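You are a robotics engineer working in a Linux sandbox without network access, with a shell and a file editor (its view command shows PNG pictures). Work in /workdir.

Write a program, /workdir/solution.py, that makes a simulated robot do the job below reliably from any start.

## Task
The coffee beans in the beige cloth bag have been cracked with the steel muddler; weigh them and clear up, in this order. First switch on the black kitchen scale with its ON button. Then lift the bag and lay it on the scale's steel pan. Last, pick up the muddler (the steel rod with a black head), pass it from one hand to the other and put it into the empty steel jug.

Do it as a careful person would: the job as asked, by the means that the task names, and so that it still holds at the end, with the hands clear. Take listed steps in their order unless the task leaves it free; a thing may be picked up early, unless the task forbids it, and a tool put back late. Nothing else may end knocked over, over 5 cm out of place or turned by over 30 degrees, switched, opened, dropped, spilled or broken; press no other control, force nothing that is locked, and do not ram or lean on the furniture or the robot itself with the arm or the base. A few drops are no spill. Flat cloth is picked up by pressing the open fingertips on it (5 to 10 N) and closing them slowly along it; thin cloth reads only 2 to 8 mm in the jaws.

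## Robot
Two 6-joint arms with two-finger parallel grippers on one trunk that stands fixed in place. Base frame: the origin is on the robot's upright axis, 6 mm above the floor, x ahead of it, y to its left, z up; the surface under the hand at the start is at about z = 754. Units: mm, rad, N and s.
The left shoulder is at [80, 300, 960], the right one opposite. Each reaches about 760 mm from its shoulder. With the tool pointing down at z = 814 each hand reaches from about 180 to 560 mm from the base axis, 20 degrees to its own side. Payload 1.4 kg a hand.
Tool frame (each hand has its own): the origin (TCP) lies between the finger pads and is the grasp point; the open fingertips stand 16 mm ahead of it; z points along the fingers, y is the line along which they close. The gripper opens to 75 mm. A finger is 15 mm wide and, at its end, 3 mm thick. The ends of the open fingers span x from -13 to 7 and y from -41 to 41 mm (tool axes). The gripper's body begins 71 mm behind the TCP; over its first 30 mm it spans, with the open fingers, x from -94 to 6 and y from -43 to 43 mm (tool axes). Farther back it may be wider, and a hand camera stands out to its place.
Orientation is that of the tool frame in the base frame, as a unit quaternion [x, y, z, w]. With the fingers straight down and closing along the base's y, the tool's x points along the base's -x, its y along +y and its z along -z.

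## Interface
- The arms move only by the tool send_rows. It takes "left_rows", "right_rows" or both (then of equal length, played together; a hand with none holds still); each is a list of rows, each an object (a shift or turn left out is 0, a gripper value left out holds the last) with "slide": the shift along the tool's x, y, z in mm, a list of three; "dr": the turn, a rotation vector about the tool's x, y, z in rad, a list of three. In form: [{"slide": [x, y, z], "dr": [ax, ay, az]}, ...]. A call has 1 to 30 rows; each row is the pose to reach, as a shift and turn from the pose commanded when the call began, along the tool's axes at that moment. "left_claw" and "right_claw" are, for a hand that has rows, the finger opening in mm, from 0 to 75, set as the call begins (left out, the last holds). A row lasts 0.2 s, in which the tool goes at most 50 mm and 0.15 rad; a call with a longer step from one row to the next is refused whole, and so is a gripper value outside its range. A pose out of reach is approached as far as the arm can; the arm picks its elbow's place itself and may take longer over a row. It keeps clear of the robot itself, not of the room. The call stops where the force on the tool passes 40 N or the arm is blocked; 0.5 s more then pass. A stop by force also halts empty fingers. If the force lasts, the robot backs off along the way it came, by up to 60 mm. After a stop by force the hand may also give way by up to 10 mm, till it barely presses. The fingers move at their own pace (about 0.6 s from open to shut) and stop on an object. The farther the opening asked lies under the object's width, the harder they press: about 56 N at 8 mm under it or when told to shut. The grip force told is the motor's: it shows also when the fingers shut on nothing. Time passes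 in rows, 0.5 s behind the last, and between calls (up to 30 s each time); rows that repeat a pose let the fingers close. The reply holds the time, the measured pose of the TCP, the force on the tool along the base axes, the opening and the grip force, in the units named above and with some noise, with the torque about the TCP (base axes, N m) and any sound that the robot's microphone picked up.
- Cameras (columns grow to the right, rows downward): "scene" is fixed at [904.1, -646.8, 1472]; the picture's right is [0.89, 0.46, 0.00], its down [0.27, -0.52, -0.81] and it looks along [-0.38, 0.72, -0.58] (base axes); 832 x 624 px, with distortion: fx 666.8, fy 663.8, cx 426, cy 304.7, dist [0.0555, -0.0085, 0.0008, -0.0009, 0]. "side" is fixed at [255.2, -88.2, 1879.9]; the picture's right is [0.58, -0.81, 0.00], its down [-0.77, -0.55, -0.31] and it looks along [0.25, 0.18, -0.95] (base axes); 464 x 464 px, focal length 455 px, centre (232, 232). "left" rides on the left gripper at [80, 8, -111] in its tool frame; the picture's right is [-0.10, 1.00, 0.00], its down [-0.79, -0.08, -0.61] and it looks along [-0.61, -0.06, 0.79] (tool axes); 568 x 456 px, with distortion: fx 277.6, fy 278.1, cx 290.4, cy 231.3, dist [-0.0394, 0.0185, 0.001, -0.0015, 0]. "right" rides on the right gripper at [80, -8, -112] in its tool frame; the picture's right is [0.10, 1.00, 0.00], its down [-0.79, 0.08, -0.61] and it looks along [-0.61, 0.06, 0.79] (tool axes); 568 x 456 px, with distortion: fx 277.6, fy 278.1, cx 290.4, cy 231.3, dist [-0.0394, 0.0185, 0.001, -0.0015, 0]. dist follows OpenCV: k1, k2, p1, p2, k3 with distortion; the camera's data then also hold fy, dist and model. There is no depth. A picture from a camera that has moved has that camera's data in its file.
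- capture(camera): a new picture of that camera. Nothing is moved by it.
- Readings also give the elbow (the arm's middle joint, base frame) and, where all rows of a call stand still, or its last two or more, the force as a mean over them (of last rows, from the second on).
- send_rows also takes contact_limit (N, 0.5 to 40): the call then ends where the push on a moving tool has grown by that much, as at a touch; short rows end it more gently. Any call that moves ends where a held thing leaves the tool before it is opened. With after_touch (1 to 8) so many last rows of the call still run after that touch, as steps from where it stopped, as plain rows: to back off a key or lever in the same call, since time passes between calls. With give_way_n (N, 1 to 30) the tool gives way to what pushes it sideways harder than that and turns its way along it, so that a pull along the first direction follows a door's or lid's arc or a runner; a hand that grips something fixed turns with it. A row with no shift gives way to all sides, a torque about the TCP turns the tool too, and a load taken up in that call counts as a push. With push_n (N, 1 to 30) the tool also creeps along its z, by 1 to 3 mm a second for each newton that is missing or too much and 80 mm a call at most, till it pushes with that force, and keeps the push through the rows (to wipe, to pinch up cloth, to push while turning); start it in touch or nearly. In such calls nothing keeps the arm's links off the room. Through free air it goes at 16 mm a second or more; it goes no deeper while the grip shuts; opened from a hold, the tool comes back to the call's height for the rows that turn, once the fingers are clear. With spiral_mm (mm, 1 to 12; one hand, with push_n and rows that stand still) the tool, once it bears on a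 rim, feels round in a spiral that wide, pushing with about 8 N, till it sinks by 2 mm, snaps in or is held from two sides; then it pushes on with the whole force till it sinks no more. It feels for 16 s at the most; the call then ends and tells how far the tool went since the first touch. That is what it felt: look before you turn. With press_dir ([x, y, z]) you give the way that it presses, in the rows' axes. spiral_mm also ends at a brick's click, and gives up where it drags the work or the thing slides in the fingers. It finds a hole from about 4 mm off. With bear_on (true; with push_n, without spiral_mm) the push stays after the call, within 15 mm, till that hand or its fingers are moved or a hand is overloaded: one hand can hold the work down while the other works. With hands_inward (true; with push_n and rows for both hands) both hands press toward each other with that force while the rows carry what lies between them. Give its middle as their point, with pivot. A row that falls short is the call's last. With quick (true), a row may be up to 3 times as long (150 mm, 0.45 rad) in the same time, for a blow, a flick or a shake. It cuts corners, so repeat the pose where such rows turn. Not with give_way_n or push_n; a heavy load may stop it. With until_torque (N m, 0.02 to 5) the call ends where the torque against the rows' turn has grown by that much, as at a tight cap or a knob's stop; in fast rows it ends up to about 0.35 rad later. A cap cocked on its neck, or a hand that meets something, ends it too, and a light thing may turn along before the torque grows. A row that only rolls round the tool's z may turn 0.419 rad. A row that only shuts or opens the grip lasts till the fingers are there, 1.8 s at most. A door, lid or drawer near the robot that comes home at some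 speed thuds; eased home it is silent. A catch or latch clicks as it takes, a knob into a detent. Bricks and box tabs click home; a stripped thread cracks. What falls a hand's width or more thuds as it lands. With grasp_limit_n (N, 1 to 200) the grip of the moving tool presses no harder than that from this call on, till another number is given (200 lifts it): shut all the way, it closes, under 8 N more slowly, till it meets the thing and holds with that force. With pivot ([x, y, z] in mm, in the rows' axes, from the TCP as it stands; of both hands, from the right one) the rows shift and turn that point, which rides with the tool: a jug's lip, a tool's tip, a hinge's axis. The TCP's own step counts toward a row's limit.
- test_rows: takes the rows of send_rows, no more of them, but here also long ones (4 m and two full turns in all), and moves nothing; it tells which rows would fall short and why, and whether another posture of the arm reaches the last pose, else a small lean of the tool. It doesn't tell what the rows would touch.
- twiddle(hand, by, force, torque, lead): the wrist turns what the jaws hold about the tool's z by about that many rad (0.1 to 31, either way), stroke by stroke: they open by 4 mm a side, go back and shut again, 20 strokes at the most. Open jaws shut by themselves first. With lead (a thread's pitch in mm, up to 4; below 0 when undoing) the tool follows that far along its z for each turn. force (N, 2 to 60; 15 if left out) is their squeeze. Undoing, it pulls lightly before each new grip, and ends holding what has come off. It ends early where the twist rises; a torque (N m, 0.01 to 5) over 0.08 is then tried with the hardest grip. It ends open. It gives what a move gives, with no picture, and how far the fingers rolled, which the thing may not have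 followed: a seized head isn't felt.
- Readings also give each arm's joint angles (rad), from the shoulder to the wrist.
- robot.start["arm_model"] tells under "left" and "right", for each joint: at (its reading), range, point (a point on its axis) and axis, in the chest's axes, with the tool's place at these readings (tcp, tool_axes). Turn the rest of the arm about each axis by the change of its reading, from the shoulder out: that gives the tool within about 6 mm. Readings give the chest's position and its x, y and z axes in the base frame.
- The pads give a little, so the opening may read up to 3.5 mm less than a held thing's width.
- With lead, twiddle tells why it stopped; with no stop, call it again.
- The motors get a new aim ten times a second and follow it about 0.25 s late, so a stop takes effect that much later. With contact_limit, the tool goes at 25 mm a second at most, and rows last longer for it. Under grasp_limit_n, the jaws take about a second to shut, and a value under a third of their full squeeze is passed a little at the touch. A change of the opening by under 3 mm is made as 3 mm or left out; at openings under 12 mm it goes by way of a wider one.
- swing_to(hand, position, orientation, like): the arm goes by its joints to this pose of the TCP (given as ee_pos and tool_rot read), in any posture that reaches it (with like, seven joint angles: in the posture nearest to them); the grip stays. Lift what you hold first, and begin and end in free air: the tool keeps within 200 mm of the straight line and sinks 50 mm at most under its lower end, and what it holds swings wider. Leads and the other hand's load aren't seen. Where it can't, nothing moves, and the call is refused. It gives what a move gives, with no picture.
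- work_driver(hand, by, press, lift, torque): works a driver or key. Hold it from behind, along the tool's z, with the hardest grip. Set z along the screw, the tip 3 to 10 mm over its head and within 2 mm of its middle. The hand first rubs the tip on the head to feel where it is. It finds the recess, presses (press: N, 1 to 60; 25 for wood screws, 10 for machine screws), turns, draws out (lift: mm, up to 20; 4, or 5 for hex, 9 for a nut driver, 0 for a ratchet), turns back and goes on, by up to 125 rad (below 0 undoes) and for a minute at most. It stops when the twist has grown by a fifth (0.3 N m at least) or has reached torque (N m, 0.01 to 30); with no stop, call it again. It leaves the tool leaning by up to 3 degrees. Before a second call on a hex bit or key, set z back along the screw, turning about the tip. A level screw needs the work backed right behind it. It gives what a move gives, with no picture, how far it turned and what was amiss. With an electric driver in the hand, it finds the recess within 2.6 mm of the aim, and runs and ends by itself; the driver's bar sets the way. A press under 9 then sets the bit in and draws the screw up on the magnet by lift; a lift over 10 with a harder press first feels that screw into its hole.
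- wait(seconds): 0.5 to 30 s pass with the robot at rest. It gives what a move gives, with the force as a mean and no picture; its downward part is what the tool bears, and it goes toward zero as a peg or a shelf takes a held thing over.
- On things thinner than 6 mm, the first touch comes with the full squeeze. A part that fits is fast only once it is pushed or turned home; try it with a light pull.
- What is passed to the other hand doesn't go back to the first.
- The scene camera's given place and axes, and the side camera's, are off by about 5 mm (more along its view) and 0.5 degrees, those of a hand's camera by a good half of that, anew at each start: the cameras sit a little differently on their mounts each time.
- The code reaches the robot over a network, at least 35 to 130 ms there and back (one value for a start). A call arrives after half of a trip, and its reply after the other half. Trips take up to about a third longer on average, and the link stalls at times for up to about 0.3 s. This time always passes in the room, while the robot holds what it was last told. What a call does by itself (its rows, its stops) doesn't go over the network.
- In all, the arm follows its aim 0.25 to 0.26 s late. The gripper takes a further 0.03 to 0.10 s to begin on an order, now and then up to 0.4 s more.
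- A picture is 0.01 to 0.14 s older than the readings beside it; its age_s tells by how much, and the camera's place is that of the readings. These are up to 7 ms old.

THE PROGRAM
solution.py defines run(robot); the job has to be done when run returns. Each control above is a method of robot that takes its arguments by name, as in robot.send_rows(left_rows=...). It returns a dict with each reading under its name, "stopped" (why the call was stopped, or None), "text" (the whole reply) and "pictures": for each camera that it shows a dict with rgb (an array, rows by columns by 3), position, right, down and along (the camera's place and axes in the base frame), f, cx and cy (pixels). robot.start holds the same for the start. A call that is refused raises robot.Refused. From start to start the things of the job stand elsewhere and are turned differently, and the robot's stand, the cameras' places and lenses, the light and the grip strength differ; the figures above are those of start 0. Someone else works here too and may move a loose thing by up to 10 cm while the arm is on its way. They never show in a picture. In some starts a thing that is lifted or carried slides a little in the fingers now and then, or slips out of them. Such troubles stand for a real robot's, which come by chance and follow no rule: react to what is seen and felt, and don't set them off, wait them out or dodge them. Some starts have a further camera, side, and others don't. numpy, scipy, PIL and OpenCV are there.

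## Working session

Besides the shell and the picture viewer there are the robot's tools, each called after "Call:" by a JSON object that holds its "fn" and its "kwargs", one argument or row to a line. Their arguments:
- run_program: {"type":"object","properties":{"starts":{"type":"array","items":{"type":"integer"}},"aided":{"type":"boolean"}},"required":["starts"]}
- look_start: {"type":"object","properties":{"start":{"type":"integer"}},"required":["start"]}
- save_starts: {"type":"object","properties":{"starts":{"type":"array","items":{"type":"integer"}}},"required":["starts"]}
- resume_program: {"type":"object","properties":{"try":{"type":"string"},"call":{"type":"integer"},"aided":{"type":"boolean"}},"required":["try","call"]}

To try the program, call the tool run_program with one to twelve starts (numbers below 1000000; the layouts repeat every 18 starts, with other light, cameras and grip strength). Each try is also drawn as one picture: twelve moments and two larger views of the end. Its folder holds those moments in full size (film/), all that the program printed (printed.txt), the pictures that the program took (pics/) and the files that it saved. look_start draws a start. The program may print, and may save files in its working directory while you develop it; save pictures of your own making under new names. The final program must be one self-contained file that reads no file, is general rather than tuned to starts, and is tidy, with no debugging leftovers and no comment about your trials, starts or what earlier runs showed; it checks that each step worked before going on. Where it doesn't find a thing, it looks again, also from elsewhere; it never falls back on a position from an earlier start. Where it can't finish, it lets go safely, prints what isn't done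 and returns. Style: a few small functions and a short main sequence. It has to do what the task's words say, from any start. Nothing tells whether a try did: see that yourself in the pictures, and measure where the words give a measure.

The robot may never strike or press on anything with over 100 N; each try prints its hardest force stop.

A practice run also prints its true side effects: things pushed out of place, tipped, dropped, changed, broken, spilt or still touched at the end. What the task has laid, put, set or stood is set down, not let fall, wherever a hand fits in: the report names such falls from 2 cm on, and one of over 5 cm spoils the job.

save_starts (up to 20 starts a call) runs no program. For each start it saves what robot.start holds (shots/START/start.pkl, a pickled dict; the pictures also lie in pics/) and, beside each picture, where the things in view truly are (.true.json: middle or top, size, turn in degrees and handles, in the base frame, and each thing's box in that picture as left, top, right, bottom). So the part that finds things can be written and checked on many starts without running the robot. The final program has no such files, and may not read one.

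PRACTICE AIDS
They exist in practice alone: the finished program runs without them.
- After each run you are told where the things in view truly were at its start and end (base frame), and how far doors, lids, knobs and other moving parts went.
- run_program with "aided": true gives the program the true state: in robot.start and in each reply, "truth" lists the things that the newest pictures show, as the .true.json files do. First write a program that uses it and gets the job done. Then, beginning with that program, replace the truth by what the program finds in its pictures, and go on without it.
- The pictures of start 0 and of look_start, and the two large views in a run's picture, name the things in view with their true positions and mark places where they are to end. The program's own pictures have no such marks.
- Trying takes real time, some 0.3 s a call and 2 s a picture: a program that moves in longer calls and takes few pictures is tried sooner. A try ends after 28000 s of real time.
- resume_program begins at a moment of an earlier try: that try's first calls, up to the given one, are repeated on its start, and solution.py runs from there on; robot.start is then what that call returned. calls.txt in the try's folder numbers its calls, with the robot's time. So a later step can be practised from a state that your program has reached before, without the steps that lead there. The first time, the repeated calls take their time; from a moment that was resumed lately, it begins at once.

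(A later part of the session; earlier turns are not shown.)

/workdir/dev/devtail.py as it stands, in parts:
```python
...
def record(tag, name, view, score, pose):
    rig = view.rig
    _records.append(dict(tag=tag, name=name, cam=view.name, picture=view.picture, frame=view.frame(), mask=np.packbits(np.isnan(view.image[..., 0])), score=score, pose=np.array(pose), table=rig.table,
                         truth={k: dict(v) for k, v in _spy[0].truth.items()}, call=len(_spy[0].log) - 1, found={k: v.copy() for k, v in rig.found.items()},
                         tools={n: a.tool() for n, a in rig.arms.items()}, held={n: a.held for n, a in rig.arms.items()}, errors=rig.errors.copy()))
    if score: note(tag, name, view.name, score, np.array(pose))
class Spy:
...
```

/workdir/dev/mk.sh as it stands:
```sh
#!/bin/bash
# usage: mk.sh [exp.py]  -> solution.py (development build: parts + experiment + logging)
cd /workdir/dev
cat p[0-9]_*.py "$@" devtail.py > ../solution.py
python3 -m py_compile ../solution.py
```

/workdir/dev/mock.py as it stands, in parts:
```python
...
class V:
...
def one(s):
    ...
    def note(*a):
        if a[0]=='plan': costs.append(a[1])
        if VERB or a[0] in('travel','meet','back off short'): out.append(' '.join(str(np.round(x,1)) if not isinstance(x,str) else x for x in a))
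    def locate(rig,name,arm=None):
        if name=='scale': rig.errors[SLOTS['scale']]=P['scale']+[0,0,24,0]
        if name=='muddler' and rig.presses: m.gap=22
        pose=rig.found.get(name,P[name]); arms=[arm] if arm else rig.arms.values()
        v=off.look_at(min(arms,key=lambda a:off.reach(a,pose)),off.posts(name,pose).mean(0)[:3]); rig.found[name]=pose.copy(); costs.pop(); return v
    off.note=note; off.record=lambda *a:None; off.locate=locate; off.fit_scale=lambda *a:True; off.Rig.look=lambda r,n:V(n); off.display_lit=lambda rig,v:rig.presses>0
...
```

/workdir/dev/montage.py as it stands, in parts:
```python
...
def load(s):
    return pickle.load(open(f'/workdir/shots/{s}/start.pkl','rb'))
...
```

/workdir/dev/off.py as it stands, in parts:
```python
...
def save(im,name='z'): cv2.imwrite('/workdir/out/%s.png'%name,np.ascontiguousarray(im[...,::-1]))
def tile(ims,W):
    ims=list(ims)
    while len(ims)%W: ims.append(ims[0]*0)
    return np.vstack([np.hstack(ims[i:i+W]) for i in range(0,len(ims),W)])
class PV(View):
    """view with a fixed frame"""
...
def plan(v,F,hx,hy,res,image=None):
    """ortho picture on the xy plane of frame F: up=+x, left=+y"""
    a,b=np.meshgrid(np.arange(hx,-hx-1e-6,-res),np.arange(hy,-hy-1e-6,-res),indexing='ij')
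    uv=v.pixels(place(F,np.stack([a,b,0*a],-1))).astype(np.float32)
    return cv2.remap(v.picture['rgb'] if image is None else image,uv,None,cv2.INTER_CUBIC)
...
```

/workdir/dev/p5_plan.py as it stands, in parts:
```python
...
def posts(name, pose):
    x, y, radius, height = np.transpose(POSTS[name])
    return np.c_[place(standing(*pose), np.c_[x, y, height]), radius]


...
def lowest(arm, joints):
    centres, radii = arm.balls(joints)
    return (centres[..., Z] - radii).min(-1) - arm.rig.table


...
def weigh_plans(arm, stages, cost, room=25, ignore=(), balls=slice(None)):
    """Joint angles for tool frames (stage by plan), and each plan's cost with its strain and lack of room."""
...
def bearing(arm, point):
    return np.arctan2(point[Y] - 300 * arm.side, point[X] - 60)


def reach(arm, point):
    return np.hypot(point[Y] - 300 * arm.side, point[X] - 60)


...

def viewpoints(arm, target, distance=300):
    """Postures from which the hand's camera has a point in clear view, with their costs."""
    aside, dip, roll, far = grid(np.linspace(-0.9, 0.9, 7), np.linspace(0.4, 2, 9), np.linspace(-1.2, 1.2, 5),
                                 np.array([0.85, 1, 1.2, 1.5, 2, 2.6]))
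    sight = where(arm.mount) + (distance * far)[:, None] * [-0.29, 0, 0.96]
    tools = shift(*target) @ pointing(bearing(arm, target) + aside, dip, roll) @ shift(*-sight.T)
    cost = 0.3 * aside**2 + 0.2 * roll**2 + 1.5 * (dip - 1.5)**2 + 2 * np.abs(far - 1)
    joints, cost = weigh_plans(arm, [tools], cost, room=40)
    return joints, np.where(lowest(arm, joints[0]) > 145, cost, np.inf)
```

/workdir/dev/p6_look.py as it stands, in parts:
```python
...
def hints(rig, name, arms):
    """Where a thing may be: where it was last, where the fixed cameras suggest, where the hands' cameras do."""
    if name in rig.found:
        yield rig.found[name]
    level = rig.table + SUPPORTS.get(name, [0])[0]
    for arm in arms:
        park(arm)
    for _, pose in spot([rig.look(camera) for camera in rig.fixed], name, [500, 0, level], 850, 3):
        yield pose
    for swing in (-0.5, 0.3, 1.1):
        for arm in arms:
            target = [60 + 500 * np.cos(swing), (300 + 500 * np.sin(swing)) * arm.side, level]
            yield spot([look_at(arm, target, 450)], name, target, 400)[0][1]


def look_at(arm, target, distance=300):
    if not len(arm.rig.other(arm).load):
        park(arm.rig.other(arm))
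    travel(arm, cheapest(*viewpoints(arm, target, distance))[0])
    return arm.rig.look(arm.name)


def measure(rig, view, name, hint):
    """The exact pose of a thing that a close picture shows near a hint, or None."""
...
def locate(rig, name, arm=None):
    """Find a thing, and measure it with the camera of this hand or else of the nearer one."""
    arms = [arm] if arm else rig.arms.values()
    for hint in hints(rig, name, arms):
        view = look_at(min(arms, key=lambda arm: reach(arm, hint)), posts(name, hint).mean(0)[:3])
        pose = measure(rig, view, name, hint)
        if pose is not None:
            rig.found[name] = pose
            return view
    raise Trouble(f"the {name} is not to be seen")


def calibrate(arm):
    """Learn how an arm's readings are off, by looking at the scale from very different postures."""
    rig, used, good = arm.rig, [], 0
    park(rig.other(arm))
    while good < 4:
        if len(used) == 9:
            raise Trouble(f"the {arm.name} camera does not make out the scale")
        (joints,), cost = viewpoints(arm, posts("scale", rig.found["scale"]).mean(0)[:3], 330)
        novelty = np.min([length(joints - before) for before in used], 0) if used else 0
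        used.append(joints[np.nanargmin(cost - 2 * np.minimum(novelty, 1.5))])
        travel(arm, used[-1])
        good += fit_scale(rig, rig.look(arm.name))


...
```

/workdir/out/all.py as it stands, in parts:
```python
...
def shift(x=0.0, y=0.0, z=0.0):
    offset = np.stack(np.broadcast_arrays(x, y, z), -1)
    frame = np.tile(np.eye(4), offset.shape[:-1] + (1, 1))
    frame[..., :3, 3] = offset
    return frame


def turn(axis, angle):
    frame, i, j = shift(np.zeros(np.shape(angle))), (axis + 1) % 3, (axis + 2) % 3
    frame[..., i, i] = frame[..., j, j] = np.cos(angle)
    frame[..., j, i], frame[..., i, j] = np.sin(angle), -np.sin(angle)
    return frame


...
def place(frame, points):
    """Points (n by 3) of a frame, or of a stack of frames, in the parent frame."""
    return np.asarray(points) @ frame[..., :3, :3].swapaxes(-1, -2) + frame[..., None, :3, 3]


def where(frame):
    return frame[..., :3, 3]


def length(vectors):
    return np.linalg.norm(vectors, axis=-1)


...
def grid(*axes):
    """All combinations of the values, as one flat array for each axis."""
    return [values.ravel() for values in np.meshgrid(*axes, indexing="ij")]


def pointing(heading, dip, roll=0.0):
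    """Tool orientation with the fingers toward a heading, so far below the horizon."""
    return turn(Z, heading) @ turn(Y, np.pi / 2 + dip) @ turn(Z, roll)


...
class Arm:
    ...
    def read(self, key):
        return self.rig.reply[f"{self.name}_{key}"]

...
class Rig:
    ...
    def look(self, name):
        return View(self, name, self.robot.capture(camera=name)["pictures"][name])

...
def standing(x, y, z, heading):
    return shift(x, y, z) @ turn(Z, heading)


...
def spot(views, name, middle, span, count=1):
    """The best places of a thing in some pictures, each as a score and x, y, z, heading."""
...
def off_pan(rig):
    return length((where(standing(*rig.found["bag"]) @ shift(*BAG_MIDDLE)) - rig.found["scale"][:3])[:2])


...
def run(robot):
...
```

```bash
cd /workdir
for s in 0 1 2 8; do echo "== $s"; grep -v ' fit \| plan ' runs/014_start$s/notes.txt | cut -c1-150; done
```

```text
== 0
6 measure scale left 0.8299999833106995 [461.32, 6.75, 758.0, 0.09]
30 measure jug left 0.8199999928474426 [468.04, 249.62, 753.75, 5.8]
35 measure muddler right 0.8999999761581421 [465.57, -236.08, 753.75, 0.06]
40 measure bag left 0.8100000023841858 [813.35, 233.01, 784.75, 0.05]
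43 measure scale left 0.8299999833106995 [461.43, 9.18, 753.75, 0.14]
43 display 0.02
52 tip [[-0.36, 1.12, -0.87]]
55 measure scale left 0.8299999833106995 [463.35, 8.38, 753.77, 0.1]
55 display 0.42
57 measure bag left 0.8299999833106995 [811.0, 234.69, 784.8, 0.05]
74 pinch [[-21.81, 11.34, 12.0]] 0.1
95 measure bag left 0.550000011920929 [493.78, -43.0, 753.8, 6.11]
95 display 0.36
95 off pan 46.57
102 measure muddler right 0.8100000023841858 [464.07, -233.12, 753.8, 0.05]
105 measure jug left 0.7900000214576721 [467.71, 249.83, 753.8, 5.8]
108 measure muddler right 0.7099999785423279 [491.28, -246.75, 753.8, 0.17]
122 pick [[-0.94, -0.0, -0.34, 67.67], [-0.0, 1.0, 0.0, 1.0], [0.34, 0.01, -0.94, -16.42]] 20.4
123 meet 0.26 1.58 [510.0, -70.0, 883.8] [515.62, -110.69] [-0.39, 0.48, 0.79]
141 take [[-0.26, 0.97, -0.0, 44.57], [-0.01, -0.0, -1.0, 3.36], [-0.97, -0.26, 0.01, 168.28]] 24.3
171 measure jug left 0.6399999856948853 [466.2, 249.81, 753.8, 5.82]
== 1
6 measure scale right 0.7900000214576721 [390.55, -220.86, 758.0, 6.19]
31 measure jug left 0.8999999761581421 [375.87, 177.8, 752.26, 3.47]
36 measure muddler right 0.8999999761581421 [383.51, -448.97, 752.26, -0.02]
41 measure bag left 0.7699999809265137 [736.46, 10.84, 783.26, 0.05]
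45 measure scale right 0.7200000286102295 [385.68, -217.02, 752.26, 6.23]
45 display 0.03
54 tip [[-2.2, -0.39, -3.26]]
57 measure scale right 0.7099999785423279 [384.13, -213.41, 752.27, 0.12]
57 display 0.8
60 measure bag left 0.800000011920929 [734.31, 9.41, 783.27, 0.05]
81 pinch [[-15.96, 18.26, 12.04]] 7.3
100 measure bag left 0.5799999833106995 [399.11, -268.03, 752.27, 5.47]
100 display 0.43
100 off pan 44.23
107 measure muddler right 0.6899999976158142 [519.84, -578.03, 752.27, 5.65]
112 measure muddler right 0.6399999856948853 [440.02, -591.05, 752.27, 5.68]
114 measure muddler right 0.6399999856948853 [619.33, -574.93, 752.27, 3.85]
116 measure muddler right 0.699999988079071 [295.34, -143.24, 752.27, 6.07]
121 measure muddler left 0.7099999785423279 [717.54, 410.21, 752.27, 4.57]
124 measure jug right 0.5 [451.23, 159.19, 752.27, 1.36]
127 measure muddler left 0.6899999976158142 [741.68, 330.28, 752.27, 1.29]
132 measure muddler left 0.9100000262260437 [378.95, -447.59, 752.27, 6.21]
== 2
6 measure scale right 0.8299999833106995 [283.83, -280.79, 758.0, 5.54]
31 measure jug right 0.8799999952316284 [455.84, -132.29, 752.66, 0.08]
36 measure muddler right 0.6399999856948853 [252.57, -160.81, 752.66, 4.91]
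38 measure muddler right 0.6000000238418579 [709.77, -469.88, 752.66, 1.41]
40 measure muddler right 0.6399999856948853 [253.93, -162.36, 752.66, 4.94]
46 measure muddler right 0.8100000023841858 [842.42, -127.55, 752.66, 6.0]
51 measure bag right 0.7799999713897705 [667.96, -415.03, 783.66, 5.46]
54 measure scale right 0.8199999928474426 [262.2, -289.88, 752.66, 5.34]
54 display 0.09
66 tip [[1.99, 1.39, -1.38]]
69 measure scale right 0.8299999833106995 [264.08, -290.01, 752.68, 5.39]
69 display 0.69
71 measure bag right 0.7699999809265137 [667.43, -418.21, 783.71, 5.45]
89 pinch [[-7.29, 10.73, 12.29]] 5.9
112 measure bag right 0.5299999713897705 [257.32, -298.07, 752.71, 4.06]
112 display nan
112 off pan 19.46
114 measure muddler right 0.7900000214576721 [864.96, -148.01, 752.71, 6.12]
116 measure jug right 0.8999999761581421 [456.01, -131.15, 752.71, 0.08]
119 measure muddler left 0.949999988079071 [825.14, -92.53, 752.71, 5.64]
== 8
6 measure scale left 0.75 [300.09, 366.61, 758.0, 0.7]
30 measure jug left 0.6200000047683716 [622.51, 487.26, 763.79, 0.46]
35 measure muddler left 0.9200000166893005 [447.49, 177.8, 763.79, 0.73]
40 measure bag left 0.8999999761581421 [428.89, 774.75, 794.79, 0.72]
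43 measure scale left 0.7099999785423279 [305.27, 370.44, 763.79, 0.7]
43 display 0.02
52 tip [[-1.49, 1.6, 0.59]]
55 measure scale left 0.7099999785423279 [303.62, 369.56, 763.82, 0.66]
55 display 0.76
57 measure bag left 0.9100000262260437 [428.79, 773.43, 794.85, 0.72]
81 pinch [[-11.65, 6.13, 15.1]] 4.7
98 measure bag left 0.6200000047683716 [291.84, 342.95, 778.85, 5.66]
98 display 0.02
98 off pan 10.14
100 measure muddler left 0.9300000071525574 [447.03, 177.48, 763.85, 0.73]
102 measure jug left 0.6100000143051147 [646.38, 520.93, 763.85, 0.04]
105 measure muddler right 0.8600000143051147 [460.09, 180.02, 763.85, 0.79]
122 pick [[-0.64, 0.0, -0.77, 33.32], [0.01, 1.0, -0.0, 0.73], [0.77, -0.01, -0.64, -33.51]] 22.1
123 meet 0.79 2.64 [440.0, 140.0, 893.85] [413.84, 308.54] [0.11, 0.82, 0.56]
140 take [[-0.71, 0.7, 0.0, 123.81], [-0.0, -0.0, -1.0, 0.11], [-0.7, -0.71, 0.01, 123.28]] 23.4
174 measure jug left 0.5699999928474426 [762.12, 630.45, 763.85, 3.19]
```

View /workdir/runs/014_start8/film.png

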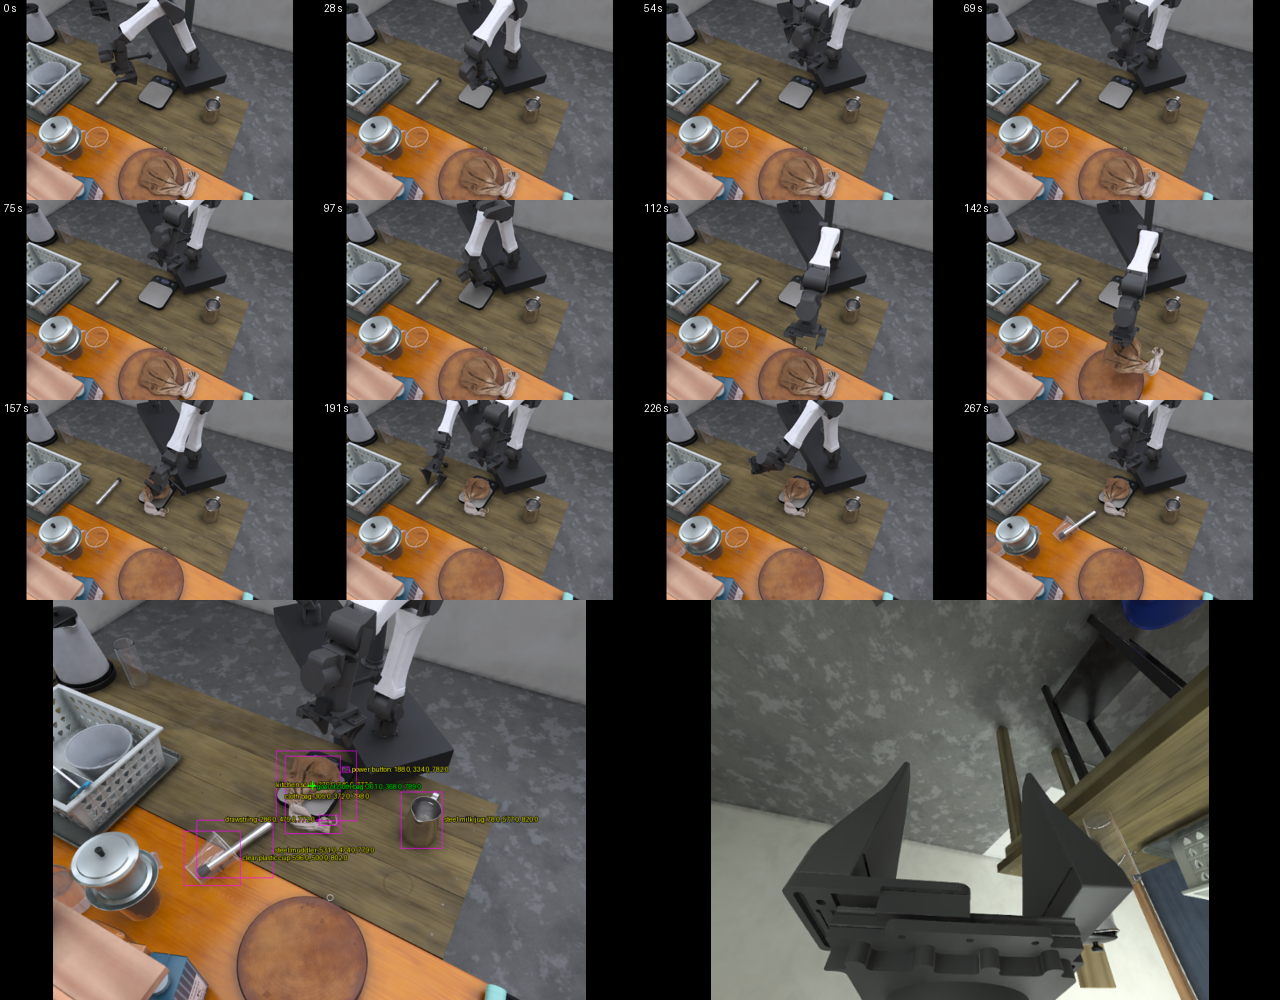

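```bash
cd /workdir/dev && cat >> off.py <<'E'
def record(*a): pass
def records(pattern):
    for f in sorted(glob.glob('/workdir/runs/%s/log.pkl'%pattern)):
        c=f.replace('log.pkl','rec.pkl')
        if not os.path.exists(c): pickle.dump(pickle.load(open(f,'rb'))[1],open(c,'wb'))
        for r in pickle.load(open(c,'rb')): r['run']=f.split('/')[-2]; yield r
def rview(r):
    v=PV(r['picture'],r['frame']); m=np.unpackbits(r['mask'])[:v.image[...,0].size].reshape(v.image.shape[:2]); v.image[m>0]=np.nan; v.name=r['cam']; return v
def label(im,t,y=12): cv2.putText(im,t,(2,y),0,.42,(0,0,0),3); cv2.putText(im,t,(2,y),0,.42,(255,255,0),1); return im
E
cat > t6.py <<'E'
from off import *
ims=[]
for r in records('014*'):
    if r['tag']=='measure' and r['name']=='muddler':
        ims.append(label(plan(rview(r),standing(*r['pose'])@shift(105,0,14),150,36,.55),'%s %d %.2f'%(r['run'][9:],r['call'],r['score'])))
save(tile(ims,12))
E
python3 t6.py
```

```text
(no output)
```

View /workdir/out/z.png

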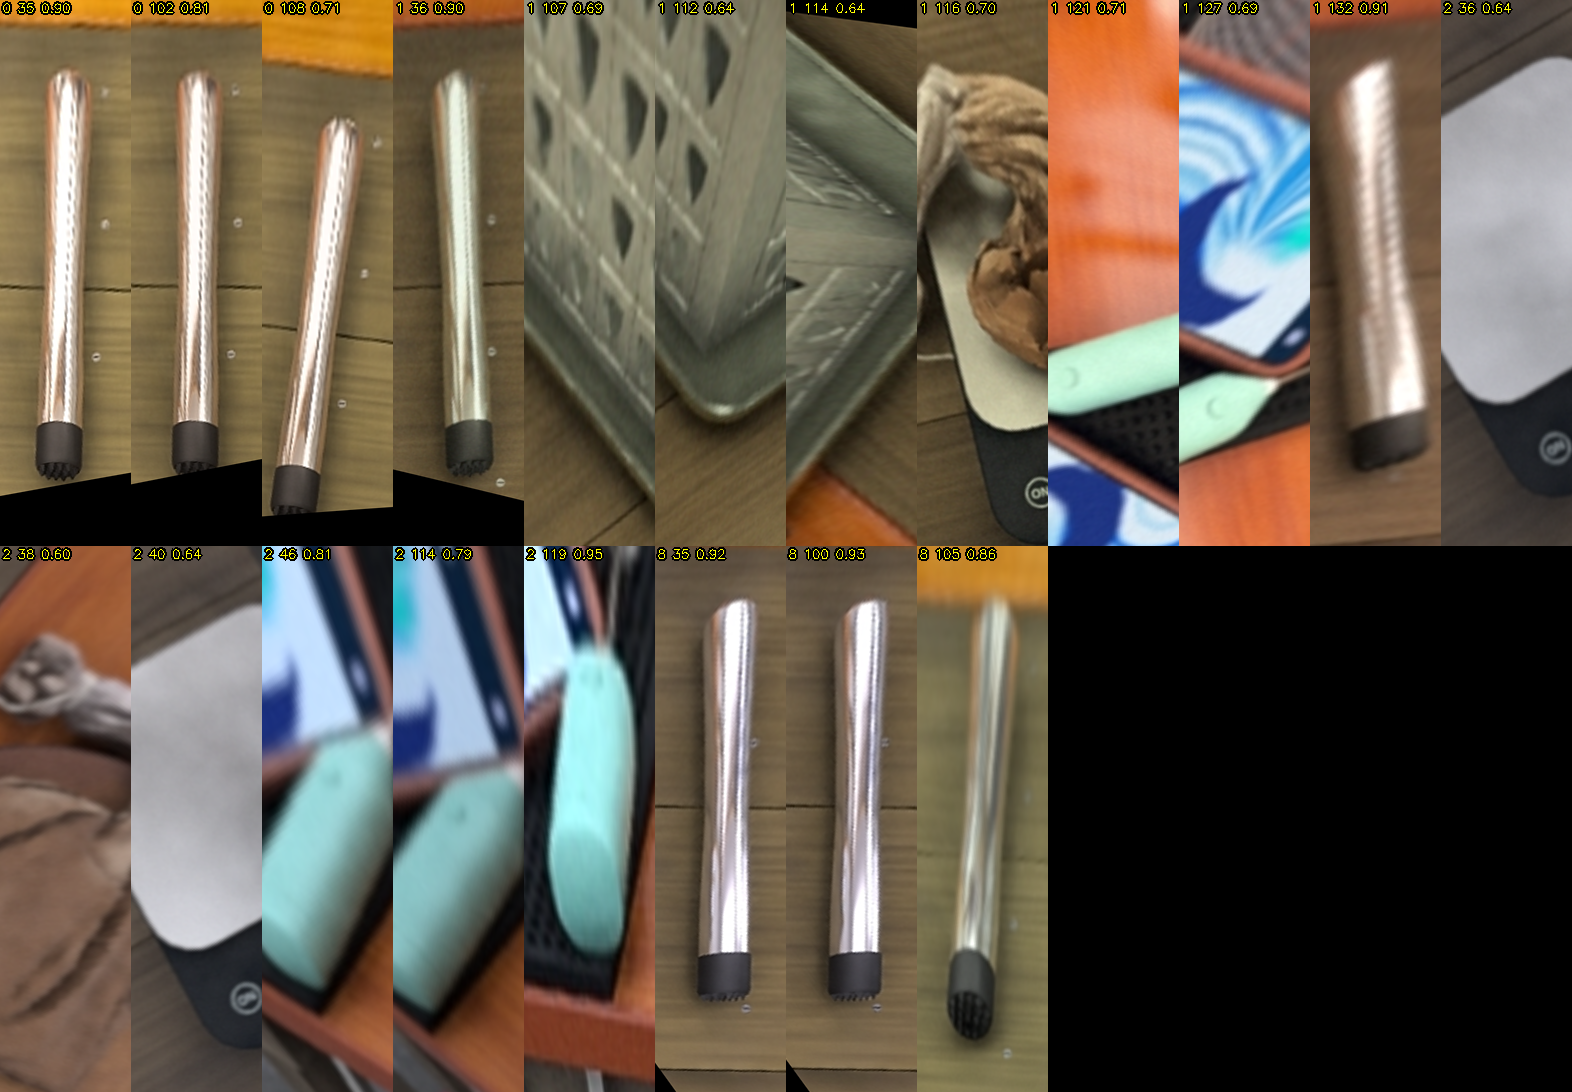

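```bash
cd /workdir/dev && python3 - <<'E'
s=open('p5_plan.py').read()
s=s[:s.index('def viewpoints')]+'''def outline(name, pose):
    """Points round the top of a thing."""
    return np.array([post[:3] + post[3] * turn(Z, angle)[:3, X] for post in posts(name, pose) for angle in range(6)])


def viewpoints(arm, points, distance=280):
    """Postures from which the hand's camera has some points in view, clear of the fingers, with their costs."""
    aside, dip, roll, far = grid(np.linspace(-0.9, 0.9, 7), np.linspace(0.4, 2, 9), np.linspace(-1.5, 1.5, 7),
                                 np.array([0.85, 1, 1.2, 1.4, 1.7, 2.1, 2.7]))
    target, sight = points.mean(0), where(arm.mount) + (distance * far)[:, None] * [-0.25, 0, 0.97]
    tools = shift(*target) @ pointing(bearing(arm, target) + aside, dip, roll) @ shift(*-sight.T)
    _, down, depth = place(np.linalg.inv(tools @ arm.mount), points).T
    hidden = np.maximum(np.abs(down / depth + 0.46) - 0.3, 0).max(0)
    cost = 0.3 * aside**2 + 0.1 * roll**2 + 1.5 * (dip - 1.6)**2 + 2 * np.abs(far - 1) + 12 * hidden
    joints, cost = weigh_plans(arm, [tools], cost, room=40)
    return joints, np.where(lowest(arm, joints[0]) > 145, cost, np.inf)
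'''
open('p5_plan.py','w').write(s)
s=open('p6_look.py').read()
s=s.replace('''    for swing in (-0.5, 0.3, 1.1):
        for arm in arms:
            target = [60 + 500 * np.cos(swing), (300 + 500 * np.sin(swing)) * arm.side, level]
            yield spot([look_at(arm, target, 450)], name, target, 400)[0][1]
''','''    for arm in arms:
        for out, swing in zip(*grid([330, 600], [-0.7, 0.3, 1.3])):
            target = np.array([60 + out * np.cos(swing), (300 + out * np.sin(swing)) * arm.side, level])
            yield spot([look_at(arm, target[None], 520)], name, target, 450)[0][1]
''').replace('def look_at(arm, target, distance=300)','def look_at(arm, points, distance=280)').replace('viewpoints(arm, target, distance)','viewpoints(arm, points, distance)')
s=s.replace('posts(name, hint).mean(0)[:3]','outline(name, hint)').replace('posts("scale", rig.found["scale"]).mean(0)[:3], 330','posts("scale", rig.found["scale"])[:, :3], 330')
open('p6_look.py','w').write(s)
s=open('mock.py').read().replace('off.posts(name,pose).mean(0)[:3]','off.outline(name,pose)'); open('mock.py','w').write(s)
s=open('devtail.py').read().replace("note(tag, name, view.name, score, np.array(pose))","note(tag, name, view.name, float(score), np.array(pose))"); open('devtail.py','w').write(s)
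E
cat > x6.py <<'E'


# oracle for data collection
_seen = {}
def true_pose(rig, name):
    T = rig.robot.truth; z = rig.table
    if name == 'jug':
        j = T['steel milk jug']; a = np.radians(j['yaw']); return np.r_[np.array(j['centre'][:2]) - 19 * np.array([np.cos(a), np.sin(a)]), z, a]
    a = rig.found['scale'][3]
    if name == 'muddler': return np.r_[np.array(T['steel muddler']['centre'][:2]) - 105 * np.array([np.cos(a), np.sin(a)]), z, a]
    c = T['cloth bag']['centre']; return np.r_[np.array(c[:2]) + 32 * np.array([np.sin(a), -np.cos(a)]), z + 31, a]
_locate = locate
def locate(rig, name, arm=None):
    if name == 'scale': return _locate(rig, name, arm)
    arms = [arm] if arm else list(rig.arms.values()); near = lambda p: min(arms, key=lambda arm: reach(arm, p))
    if not _seen:
        _seen['views'] = [rig.look(c) for c in rig.fixed]
        for v in _seen['views']: record('fixed', '', v, 0, [0])
        for a in arms:
            for out, swing in zip(*grid([330, 600], [-0.7, 0.3, 1.3])):
                target = np.array([60 + out * np.cos(swing), (300 + out * np.sin(swing)) * a.side, rig.table])
                record('survey', '', look_at(a, target[None], 520), 0, target)
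    if name not in _seen:
        _seen[name] = 1
        for _, p in [(s, p) for s, p in spot(_seen['views'], name, [500, 0, rig.table + 31 * (name == 'bag')], 850, 8) if length((p - true_pose(rig, name))[:2]) > 220 and reach(near(p), p) < 850][:2]:
            try: record('false', name, look_at(near(p), outline(name, p)), 0, p)
            except Trouble: pass
    laid = name == 'bag' and 'bag' in rig.found and off_pan(rig) < 150
    hint = rig.found[name] if laid else true_pose(rig, name) + np.r_[np.random.normal(0, 8, 2), 0, 0]
    view = look_at(near(hint), outline(name, hint)); pose = measure(rig, view, name, hint)
    if not laid: rig.found[name] = pose if pose is not None and length((pose - true_pose(rig, name))[:2]) < 15 else true_pose(rig, name)
    return view
E
./mk.sh x6.py && OMP_NUM_THREADS=1 python3 mock.py 0 4
```

```text
 0 6s rows 728 costs [0.1 2.2 0.  0.1 0.2] meet 0.3 1.6 [ 510. -140.  884.] [ 511.5 -112. ] [-0.2  0.6  0.8]
 1 6s rows 790 costs [0.1 1.6 0.  0.  0.2] meet 0.3 2.5 [ 440. -140.  881.] [ 433.5 -335.5] [-0.1  0.7  0.7]
 2 6s rows 897 costs [0.8 0.2 3.5 0.5 0. ] meet 0.8 3.2 [ 300. -140.  883.] [ 205. -406.] [0.1 0.5 0.9]
 3 6s rows 731 costs [0.1 0.7 0.2 0.  0.2] meet 0.3 1.5 [ 440. -140.  891.] [ 445.  -127.5] [0.1 0.6 0.8]
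```

Call:
{"fn": "run_program", "kwargs": {
  "starts": [2,3,4,5,6,7,8,9],
  "aided": true
}}

```text
start 2: the program ran to its end; ended at 338 s after 200 calls; force stops 0; side effects: none; picture: runs/015_start2/film.png
truly, at the start (base frame, mm): power button middle [227.0, -178.0, 770.0], slid to -0.0 (shut 0.0, open 1.0); cloth bag middle [695.0, -394.0, 784.0]; scale pan top [263.0, -291.0, 777.0], turned -138.0 degrees; steel muddler middle [147.0, -521.0, 766.0], turned -138.0 degrees; steel milk jug middle [474.0, -133.0, 808.0], turned 8.0 degrees; kitchen scale middle [243.0, -268.0, 765.0], turned -138.0 degrees; tare button middle [156.0, -242.0, 770.0], slid to -0.0 (shut 0.0, open 1.0); drawstring middle [697.0, -294.0, 761.0]; clear plastic cup middle [456.0, -615.0, 803.0], turned -118.0 degrees; round wooden board middle [669.0, -443.0, 766.0], turned -138.0 degrees; filter plate middle [439.0, -735.0, 875.0], turned -138.0 degrees; coffee drip filter middle [439.0, -735.0, 919.0], turned -138.0 degrees; measuring jug middle [431.0, -717.0, 812.0], turned 112.0 degrees; filter lid middle [439.0, -735.0, 975.0], turned -138.0 degrees
truly, at the end (base frame, mm): power button middle [227.0, -178.0, 770.0], slid to -0.0 (shut 0.0, open 1.0); cloth bag middle [276.0, -307.0, 789.0]; scale pan top [263.0, -291.0, 777.0], turned -138.0 degrees; steel muddler middle [440.0, -121.0, 863.0], turned -136.0 degrees; steel milk jug middle [474.0, -133.0, 808.0], turned 8.0 degrees; kitchen scale middle [243.0, -268.0, 765.0], turned -138.0 degrees; tare button middle [156.0, -242.0, 770.0], slid to -0.0 (shut 0.0, open 1.0); drawstring middle [368.0, -280.0, 761.0]; clear plastic cup middle [456.0, -615.0, 803.0], turned -118.0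 degrees; filter lid middle [439.0, -735.0, 975.0], turned -138.0 degrees; coffee drip filter middle [439.0, -735.0, 919.0], turned -138.0 degrees; filter plate middle [439.0, -735.0, 875.0], turned -138.0 degrees; measuring jug middle [431.0, -717.0, 812.0], turned 112.0 degrees
truly, parts that move: power button slides from 0 (shut) to 1 (open) mm: -0 at the start, -0 to 1.1 on the way, -0 at the end; tare button slides from 0 (shut) to 1 (open) mm: -0 at the start, -0 to -0 on the way, -0 at the end; wire clasp turns from 0 (shut) to 100 (open) degrees: -0 at the start, -0 to -0 on the way, -0 at the end; swing stopper turns from 0 (shut) to 110 (open) degrees: 0 at the start, 0 to 0 on the way, 0 at the end; frother button slides from 0 (shut) to 1 (open) mm: -0 at the start, -0 to -0 on the way, -0 at the end; whisk turns from 0 (shut) to 360 (open) degrees: 0.1 at the start, 0.1 to 0.1 on the way, 0.1 at the end

start 3: the program ran to its end; ended at 347 s after 199 calls; force stops 0; side effects: none; picture: runs/015_start3/film.png
truly, at the start (base frame, mm): power button middle [281.0, 32.0, 777.0], slid to -0.0 (shut 0.0, open 1.0); cloth bag middle [741.0, 264.0, 791.0]; scale pan top [391.0, -10.0, 785.0], turned -87.0 degrees; steel muddler middle [499.0, -245.0, 773.0], turned -87.0 degrees; steel milk jug middle [393.0, 161.0, 816.0], turned 139.0 degrees; tare button middle [286.0, -64.0, 777.0], slid to -0.0 (shut 0.0, open 1.0); drawstring middle [663.0, 328.0, 768.0]; kitchen scale middle [361.0, -12.0, 773.0], turned -87.0 degrees; grey plastic tub middle [617.0, -511.0, 821.0], turned -87.0 degrees; long steel spoon middle [722.0, -491.0, 829.0], turned -87.0 degrees; blue-handled spoon middle [740.0, -453.0, 848.0], turned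 93.0 degrees; dish rack middle [662.0, -573.0, 833.0], turned -87.0 degrees; milk frother middle [685.0, 573.0, 783.0], turned -64.0 degrees; round wooden board middle [762.0, 213.0, 773.0], turned -87.0 degrees; steel drain tray middle [664.0, -587.0, 769.0], turned -87.0 degrees; frother button middle [701.0, 575.0, 796.0], slid to -0.0 (shut 0.0, open 1.0)
truly, at the end (base frame, mm): cloth bag middle [389.0, 2.0, 800.0]; scale pan top [391.0, -10.0, 785.0], turned -87.0 degrees; steel muddler middle [387.0, 154.0, 870.0], turned -107.0 degrees; steel milk jug middle [393.0, 161.0, 816.0], turned 139.0 degrees; tall glass middle [292.0, -757.0, 836.0], turned -87.0 degrees; tare button middle [286.0, -64.0, 777.0], slid to -0.0 (shut 0.0, open 1.0); grey plastic tub middle [617.0, -511.0, 821.0], turned -87.0 degrees; drawstring middle [300.0, 2.0, 785.0]
truly, parts that move: power button slides from 0 (shut) to 1 (open) mm: -0 at the start, -0 to 1.2 on the way, -0 at the end; tare button slides from 0 (shut) to 1 (open) mm: -0 at the start, -0 to -0 on the way, -0 at the end; frother button slides from 0 (shut) to 1 (open) mm: -0 at the start, -0 to -0 on the way, -0 at the end; kettle lid turns from 0 (shut) to 82 (open) degrees: -0 at the start, -0 to -0 on the way, -0 at the end; whisk turns from 0 (shut) to 360 (open) degrees: 0.1 at the start, 0.1 to 0.1 on the way, 0.1 at the end; wire clasp turns from 0 (shut) to 100 (open) degrees: -0 at the start, -0 to -0 on the way, -0 at the end; swing stopper turns from 0 (shut) to 110 (open) degrees: 0 at the start, 0 to 0 on the way, 0 at the end

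start 4: the program ran to its end; ended at 331 s after 193 calls; force stops 0; side effects: none; picture: runs/015_start4/film.png
truly, at the start (base frame, mm): power button middle [320.0, 23.0, 779.0], slid to -0.0 (shut 0.0, open 1.0); cloth bag middle [812.0, 178.0, 793.0]; scale pan top [423.0, -36.0, 786.0], turned -96.0 degrees; steel muddler middle [491.0, -285.0, 775.0], turned -96.0 degrees; steel milk jug middle [363.0, 161.0, 817.0], turned -87.0 degrees; tare button middle [310.0, -72.0, 779.0], slid to -0.0 (shut 0.0, open 1.0); kitchen scale middle [393.0, -33.0, 774.0], turned -96.0 degrees; grey plastic tub middle [564.0, -567.0, 823.0], turned -96.0 degrees; drawstring middle [746.0, 253.0, 770.0]; long steel spoon middle [671.0, -565.0, 830.0], turned -96.0 degrees; blue-handled spoon middle [695.0, -530.0, 850.0], turned 84.0 degrees; dish rack middle [598.0, -636.0, 835.0], turned -96.0 degrees; green plastic spoon middle [724.0, -530.0, 839.0], turned 84.0 degrees; steel drain tray middle [598.0, -650.0, 770.0], turned -96.0 degrees; clear plastic cup middle [784.0, -147.0, 812.0], turned -76.0 degrees
truly, at the end (base frame, mm): power button middle [320.0, 23.0, 779.0], slid to -0.0 (shut 0.0, open 1.0); cloth bag middle [439.0, -39.0, 801.0]; scale pan top [423.0, -36.0, 786.0], turned -96.0 degrees; steel muddler middle [342.0, 186.0, 872.0], turned -93.0 degrees; steel milk jug middle [363.0, 161.0, 817.0], turned -87.0 degrees; tall glass middle [204.0, -757.0, 837.0], turned -96.0 degrees; tare button middle [310.0, -72.0, 779.0], slid to -0.0 (shut 0.0, open 1.0); grey plastic tub middle [564.0, -567.0, 823.0], turned -96.0 degrees; drawstring middle [405.0, 37.0, 790.0]
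truly, parts that move: power button slides from 0 (shut) to 1 (open) mm: -0 at the start, -0 to 1.2 on the way, -0 at the end; tare button slides from 0 (shut) to 1 (open) mm: -0 at the start, -0 to -0 on the way, -0 at the end; kettle lid turns from 0 (shut) to 82 (open) degrees: -0 at the start, -0 to -0 on the way, -0 at the end; kettle switch turns from 0 (shut) to 14 (open) degrees: 0 at the start, 0 to 0 on the way, 0 at the end; frother button slides from 0 (shut) to 1 (open) mm: -0 at the start, -0 to -0 on the way, -0 at the end; wire clasp turns from 0 (shut) to 100 (open) degrees: -0 at the start, -0 to -0 on the way, -0 at the end; swing stopper turns from 0 (shut) to 110 (open) degrees: 0 at the start, 0 to 0 on the way, 0 at the end

start 5: the program ran to its end; ended at 331 s after 206 calls; force stops 0; side effects: none; picture: runs/015_start5/film.png
truly, at the start (base frame, mm): power button middle [306.0, 13.0, 772.0], slid to -0.0 (shut 0.0, open 1.0); cloth bag middle [795.0, 176.0, 786.0]; scale pan top [409.0, -44.0, 780.0], turned -95.0 degrees; steel muddler middle [482.0, -292.0, 768.0], turned -95.0 degrees; steel milk jug middle [421.0, 146.0, 811.0], turned 65.0 degrees; tare button middle [297.0, -82.0, 772.0], slid to -0.0 (shut 0.0, open 1.0); kitchen scale middle [380.0, -42.0, 768.0], turned -95.0 degrees; grey plastic tub middle [560.0, -572.0, 816.0], turned -95.0 degrees; drawstring middle [728.0, 251.0, 763.0]; long steel spoon middle [666.0, -569.0, 824.0], turned -95.0 degrees; blue-handled spoon middle [690.0, -534.0, 843.0], turned 85.0 degrees; dish rack middle [595.0, -641.0, 828.0], turned -95.0 degrees; clear plastic cup middle [772.0, -149.0, 805.0], turned -75.0 degrees; green plastic spoon middle [719.0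, -533.0, 832.0], turned 85.0 degrees; steel drain tray middle [596.0, -655.0, 764.0], turned -95.0 degrees; milk frother middle [786.0, 490.0, 778.0], turned -73.0 degrees
truly, at the end (base frame, mm): cloth bag middle [413.0, -32.0, 796.0]; scale pan top [409.0, -44.0, 780.0], turned -95.0 degrees; steel muddler middle [394.0, 136.0, 864.0], turned -103.0 degrees; steel milk jug middle [421.0, 146.0, 811.0], turned 65.0 degrees; tare button middle [297.0, -82.0, 772.0], slid to -0.0 (shut 0.0, open 1.0); grey plastic tub middle [560.0, -572.0, 816.0], turned -95.0 degrees; tall glass middle [203.0, -768.0, 831.0], turned -95.0 degrees
truly, parts that move: power button slides from 0 (shut) to 1 (open) mm: -0 at the start, -0 to 1 on the way, -0 at the end; tare button slides from 0 (shut) to 1 (open) mm: -0 at the start, -0 to -0 on the way, -0 at the end; kettle lid turns from 0 (shut) to 82 (open) degrees: -0 at the start, -0 to -0 on the way, -0 at the end; kettle switch turns from 0 (shut) to 14 (open) degrees: 0 at the start, 0 to 0 on the way, 0 at the end; wire clasp turns from 0 (shut) to 100 (open) degrees: -0 at the start, -0 to -0 on the way, -0 at the end; whisk turns from 0 (shut) to 360 (open) degrees: 0.1 at the start, 0.1 to 0.1 on the way, 0.1 at the end; swing stopper turns from 0 (shut) to 110 (open) degrees: 0 at the start, 0 to 0 on the way, 0 at the end; frother button slides from 0 (shut) to 1 (open) mm: -0 at the start, -0 to -0 on the way, -0 at the end

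start 6: the program ran to its end; ended at 357 s after 215 calls; force stops 0; side effects: plastic cup tipped; phin tipped; phin plate was pushed out of place; phin lid was pushed out of place; phin was pushed out of place; plastic cup was pushed out of place; picture: runs/015_start6/film.png
truly, at the start (base frame, mm): power button middle [279.0, -149.0, 782.0], slid to -0.0 (shut 0.0, open 1.0); cloth bag middle [734.0, -390.0, 796.0]; scale pan top [308.0, -263.0, 789.0], turned -142.0 degrees; steel muddler middle [180.0, -487.0, 778.0], turned -142.0 degrees; steel milk jug middle [426.0, -89.0, 820.0], turned 98.0 degrees; kitchen scale middle [290.0, -239.0, 777.0], turned -142.0 degrees; tare button middle [204.0, -208.0, 782.0], slid to -0.0 (shut 0.0, open 1.0); clear plastic cup middle [484.0, -598.0, 815.0], turned -122.0 degrees; round wooden board middle [705.0, -437.0, 778.0], turned -142.0 degrees; drawstring middle [742.0, -290.0, 773.0]; filter plate middle [459.0, -717.0, 887.0], turned -142.0 degrees; measuring jug middle [453.0, -698.0, 824.0], turned 108.0 degrees; coffee drip filter middle [459.0, -717.0, 931.0], turned -142.0 degrees; filter lid middle [459.0, -717.0, 987.0], turned -142.0 degrees
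truly, at the end (base frame, mm): power button middle [279.0, -149.0, 782.0], slid to -0.0 (shut 0.0, open 1.0); cloth bag middle [249.0, -452.0, 781.0]; scale pan top [308.0, -263.0, 789.0], turned -142.0 degrees; steel muddler middle [431.0, -116.0, 872.0], turned -109.0 degrees; steel milk jug middle [420.0, -73.0, 820.0], turned 103.0 degrees; drawstring middle [324.0, -469.0, 773.0]; kitchen scale middle [290.0, -239.0, 777.0], turned -142.0 degrees; tare button middle [204.0, -208.0, 782.0], slid to -0.0 (shut 0.0, open 1.0); clear plastic cup middle [365.0, -602.0, 803.0], turned 79.0 degrees; coffee drip filter middle [551.0, -517.0, 818.0], turned 106.0 degrees; filter plate middle [490.0, -618.0, 770.0], turned -177.0 degrees; measuring jug middle [443.0, -698.0, 824.0], turned 109.0 degrees; blue-handled spoon middle [148.0, -804.0, 853.0], turned 38.0 degrees; grey plastic tub middle [31.0, -736.0, 826.0], turned -142.0 degrees
truly, parts that move: power button slides from 0 (shut) to 1 (open) mm: -0 at the start, -0 to 1.2 on the way, -0 at the end; tare button slides from 0 (shut) to 1 (open) mm: -0 at the start, -0 to -0 on the way, -0 at the end; wire clasp turns from 0 (shut) to 100 (open) degrees: -0 at the start, -0 to -0 on the way, -0 at the end; swing stopper turns from 0 (shut) to 110 (open) degrees: 0 at the start, 0 to 0 on the way, 0 at the end

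start 7: the program ran to its end; ended at 209 s after 116 calls; force stops 0; side effects: none; picture: runs/015_start7/film.png
truly, at the start (base frame, mm): power button middle [335.0, 29.0, 771.0], slid to -0.0 (shut 0.0, open 1.0); cloth bag middle [820.0, 204.0, 785.0]; scale pan top [440.0, -26.0, 778.0], turned -94.0 degrees; steel muddler middle [518.0, -272.0, 767.0], turned -94.0 degrees; steel milk jug middle [372.0, 179.0, 809.0], turned -20.0 degrees; tare button middle [329.0, -67.0, 771.0], slid to -0.0 (shut 0.0, open 1.0); kitchen scale middle [410.0, -24.0, 766.0], turned -94.0 degrees; grey plastic tub middle [603.0, -550.0, 815.0], turned -94.0 degrees; drawstring middle [751.0, 277.0, 762.0]; long steel spoon middle [709.0, -544.0, 822.0], turned -94.0 degrees; blue-handled spoon middle [732.0, -508.0, 842.0], turned 86.0 degrees; dish rack middle [640.0, -618.0, 827.0], turned -94.0 degrees; steel drain tray middle [641.0, -632.0, 762.0], turned -94.0 degrees; green plastic spoon middle [761.0, -507.0, 831.0], turned 86.0 degrees
truly, at the end (base frame, mm): power button middle [335.0, 29.0, 771.0], slid to -0.0 (shut 0.0, open 1.0); cloth bag middle [804.0, 215.0, 794.0]; scale pan top [440.0, -26.0, 778.0], turned -94.0 degrees; steel muddler middle [518.0, -272.0, 767.0], turned -94.0 degrees; steel milk jug middle [372.0, 179.0, 809.0], turned -20.0 degrees; round wooden board middle [835.0, 150.0, 767.0], turned -94.0 degrees; drawstring middle [756.0, 267.0, 763.0]; wire clasp middle [1032.0, 295.0, 909.0], turned to -0.0 degrees (shut 0.0, open 100.0); swing-top bottle middle [1045.0, 295.0, 856.0], turned -94.0 degrees; swing stopper middle [1045.0, 295.0, 964.0], turned to 0.0 degrees (shut 0.0, open 110.0); clear plastic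 cup middle [805.0, -121.0, 803.0], turned -74.0 degrees; condensed milk carton middle [1017.0, -16.0, 855.0], turned -74.0 degrees; carton cap middle [1015.0, -17.0, 933.0], turned -74.0 degrees; milk frother middle [803.0, 517.0, 777.0], turned -71.0 degrees; milk carton middle [1027.0, -86.0, 853.0], turned -76.0 degrees; carton cap middle [1027.0, -86.0, 949.0], turned -76.0 degrees
truly, parts that move: power button slides from 0 (shut) to 1 (open) mm: -0 at the start, -0 to 1.2 on the way, -0 at the end; tare button slides from 0 (shut) to 1 (open) mm: -0 at the start, -0 to -0 on the way, -0 at the end; kettle lid turns from 0 (shut) to 82 (open) degrees: -0 at the start, -0 to -0 on the way, -0 at the end; kettle switch turns from 0 (shut) to 14 (open) degrees: 0 at the start, 0 to 0 on the way, 0 at the end; whisk turns from 0 (shut) to 360 (open) degrees: 0.1 at the start, 0.1 to 0.1 on the way, 0.1 at the end; wire clasp turns from 0 (shut) to 100 (open) degrees: -0 at the start, -0 to -0 on the way, -0 at the end; swing stopper turns from 0 (shut) to 110 (open) degrees: 0 at the start, 0 to 0 on the way, 0 at the end
weigh_bag the left arm stopped: stopped in row 17 (left hand): the held thing left the tool; the commanded pose is now the measured one

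start 8: the program ran to its end; ended at 306 s after 180 calls; force stops 0; side effects: none; picture: runs/015_start8/film.png
truly, at the start (base frame, mm): power button middle [188.0, 334.0, 782.0], slid to -0.0 (shut 0.0, open 1.0); cloth bag middle [408.0, 799.0, 795.0]; scale pan top [301.0, 368.0, 789.0], turned -49.0 degrees; steel muddler middle [530.0, 250.0, 777.0], turned -49.0 degrees; steel milk jug middle [78.0, 577.0, 820.0], turned -143.0 degrees; kitchen scale middle [278.0, 349.0, 777.0], turned -49.0 degrees; tare button middle [251.0, 261.0, 782.0], slid to -0.0 (shut 0.0, open 1.0); tall glass middle [681.0, -282.0, 840.0], turned -49.0 degrees; clear plastic cup middle [627.0, 559.0, 814.0], turned -29.0 degrees; filter plate middle [747.0, 540.0, 887.0], turned -49.0 degrees; measuring jug middle [729.0, 533.0, 824.0], turned -159.0 degrees; coffee drip filter middle [747.0, 540.0, 930.0], turned -49.0 degrees; filter lid middle [747.0, 540.0, 987.0], turned -49.0 degrees; grey plastic tub middle [786.0, 112.0, 826.0], turned -49.0 degrees
truly, at the end (base frame, mm): power button middle [188.0, 334.0, 782.0], slid to -0.0 (shut 0.0, open 1.0); cloth bag middle [311.0, 367.0, 804.0]; scale pan top [301.0, 368.0, 789.0], turned -49.0 degrees; steel muddler middle [95.0, 569.0, 869.0], turned 5.0 degrees; steel milk jug middle [78.0, 575.0, 820.0], turned -143.0 degrees; kitchen scale middle [278.0, 349.0, 777.0], turned -49.0 degrees; tare button middle [251.0, 261.0, 782.0], slid to -0.0 (shut 0.0, open 1.0)
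truly, parts that move: power button slides from 0 (shut) to 1 (open) mm: -0 at the start, -0 to 1.2 on the way, -0 at the end; tare button slides from 0 (shut) to 1 (open) mm: -0 at the start, -0 to -0 on the way, -0 at the end; swing stopper turns from 0 (shut) to 110 (open) degrees: 0 at the start, 0 to 0 on the way, 0 at the end; frother button slides from 0 (shut) to 1 (open) mm: -0 at the start, -0 to -0 on the way, -0 at the end; wire clasp turns from 0 (shut) to 100 (open) degrees: -0 at the start, -0 to -0 on the way, -0 at the end; whisk turns from 0 (shut) to 360 (open) degrees: 0.1 at the start, 0.1 to 0.1 on the way, 0.1 at the end

start 9: the program ran to its end; ended at 340 s after 189 calls; force stops 0; side effects: none; picture: runs/015_start9/film.png
truly, at the start (base frame, mm): power button middle [273.0, -173.0, 773.0], slid to -0.0 (shut 0.0, open 1.0); cloth bag middle [742.0, -386.0, 787.0]; scale pan top [309.0, -286.0, 781.0], turned -138.0 degrees; steel muddler middle [194.0, -517.0, 769.0], turned -138.0 degrees; steel milk jug middle [431.0, -194.0, 812.0], turned -55.0 degrees; kitchen scale middle [289.0, -263.0, 769.0], turned -138.0 degrees; tare button middle [202.0, -237.0, 773.0], slid to -0.0 (shut 0.0, open 1.0); clear plastic cup middle [505.0, -609.0, 806.0], turned -118.0 degrees; drawstring middle [744.0, -286.0, 764.0]; round wooden board middle [716.0, -435.0, 769.0], turned -138.0 degrees; filter plate middle [488.0, -729.0, 879.0], turned -138.0 degrees; coffee drip filter middle [488.0, -729.0, 922.0], turned -138.0 degrees; measuring jug middle [480.0, -711.0, 815.0], turned 112.0 degrees; filter lid middle [488.0, -729.0, 978.0], turned -138.0 degrees
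truly, at the end (base frame, mm): power button middle [273.0, -173.0, 773.0], slid to -0.0 (shut 0.0, open 1.0); cloth bag middle [305.0, -254.0, 795.0]; scale pan top [309.0, -286.0, 781.0], turned -138.0 degrees; steel muddler middle [405.0, -157.0, 865.0], turned -125.0 degrees; steel milk jug middle [431.0, -194.0, 812.0], turned -55.0 degrees; kitchen scale middle [289.0, -263.0, 769.0], turned -138.0 degrees; tare button middle [202.0, -237.0, 773.0], slid to -0.0 (shut 0.0, open 1.0); drawstring middle [224.0, -209.0, 780.0]; clear plastic cup middle [505.0, -609.0, 806.0], turned -118.0 degrees; filter lid middle [488.0, -729.0, 978.0], turned -138.0 degrees; coffee drip filter middle [488.0, -729.0, 922.0], turned -138.0 degrees; filter plate middle [488.0, -729.0, 879.0], turned -138.0 degrees; measuring jug middle [480.0, -711.0, 815.0], turned 112.0 degrees
truly, parts that move: power button slides from 0 (shut) to 1 (open) mm: -0 at the start, -0 to 1.2 on the way, -0 at the end; tare button slides from 0 (shut) to 1 (open) mm: -0 at the start, -0 to -0 on the way, -0 at the end; wire clasp turns from 0 (shut) to 100 (open) degrees: -0 at the start, -0 to -0 on the way, -0 at the end; swing stopper turns from 0 (shut) to 110 (open) degrees: 0 at the start, 0 to 0 on the way, 0 at the end; whisk turns from 0 (shut) to 360 (open) degrees: 0.1 at the start, 0.1 to 0.1 on the way, 0.1 at the end; frother button slides from 0 (shut) to 1 (open) mm: -0 at the start, -0 to -0 on the way, -0 at the end
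```

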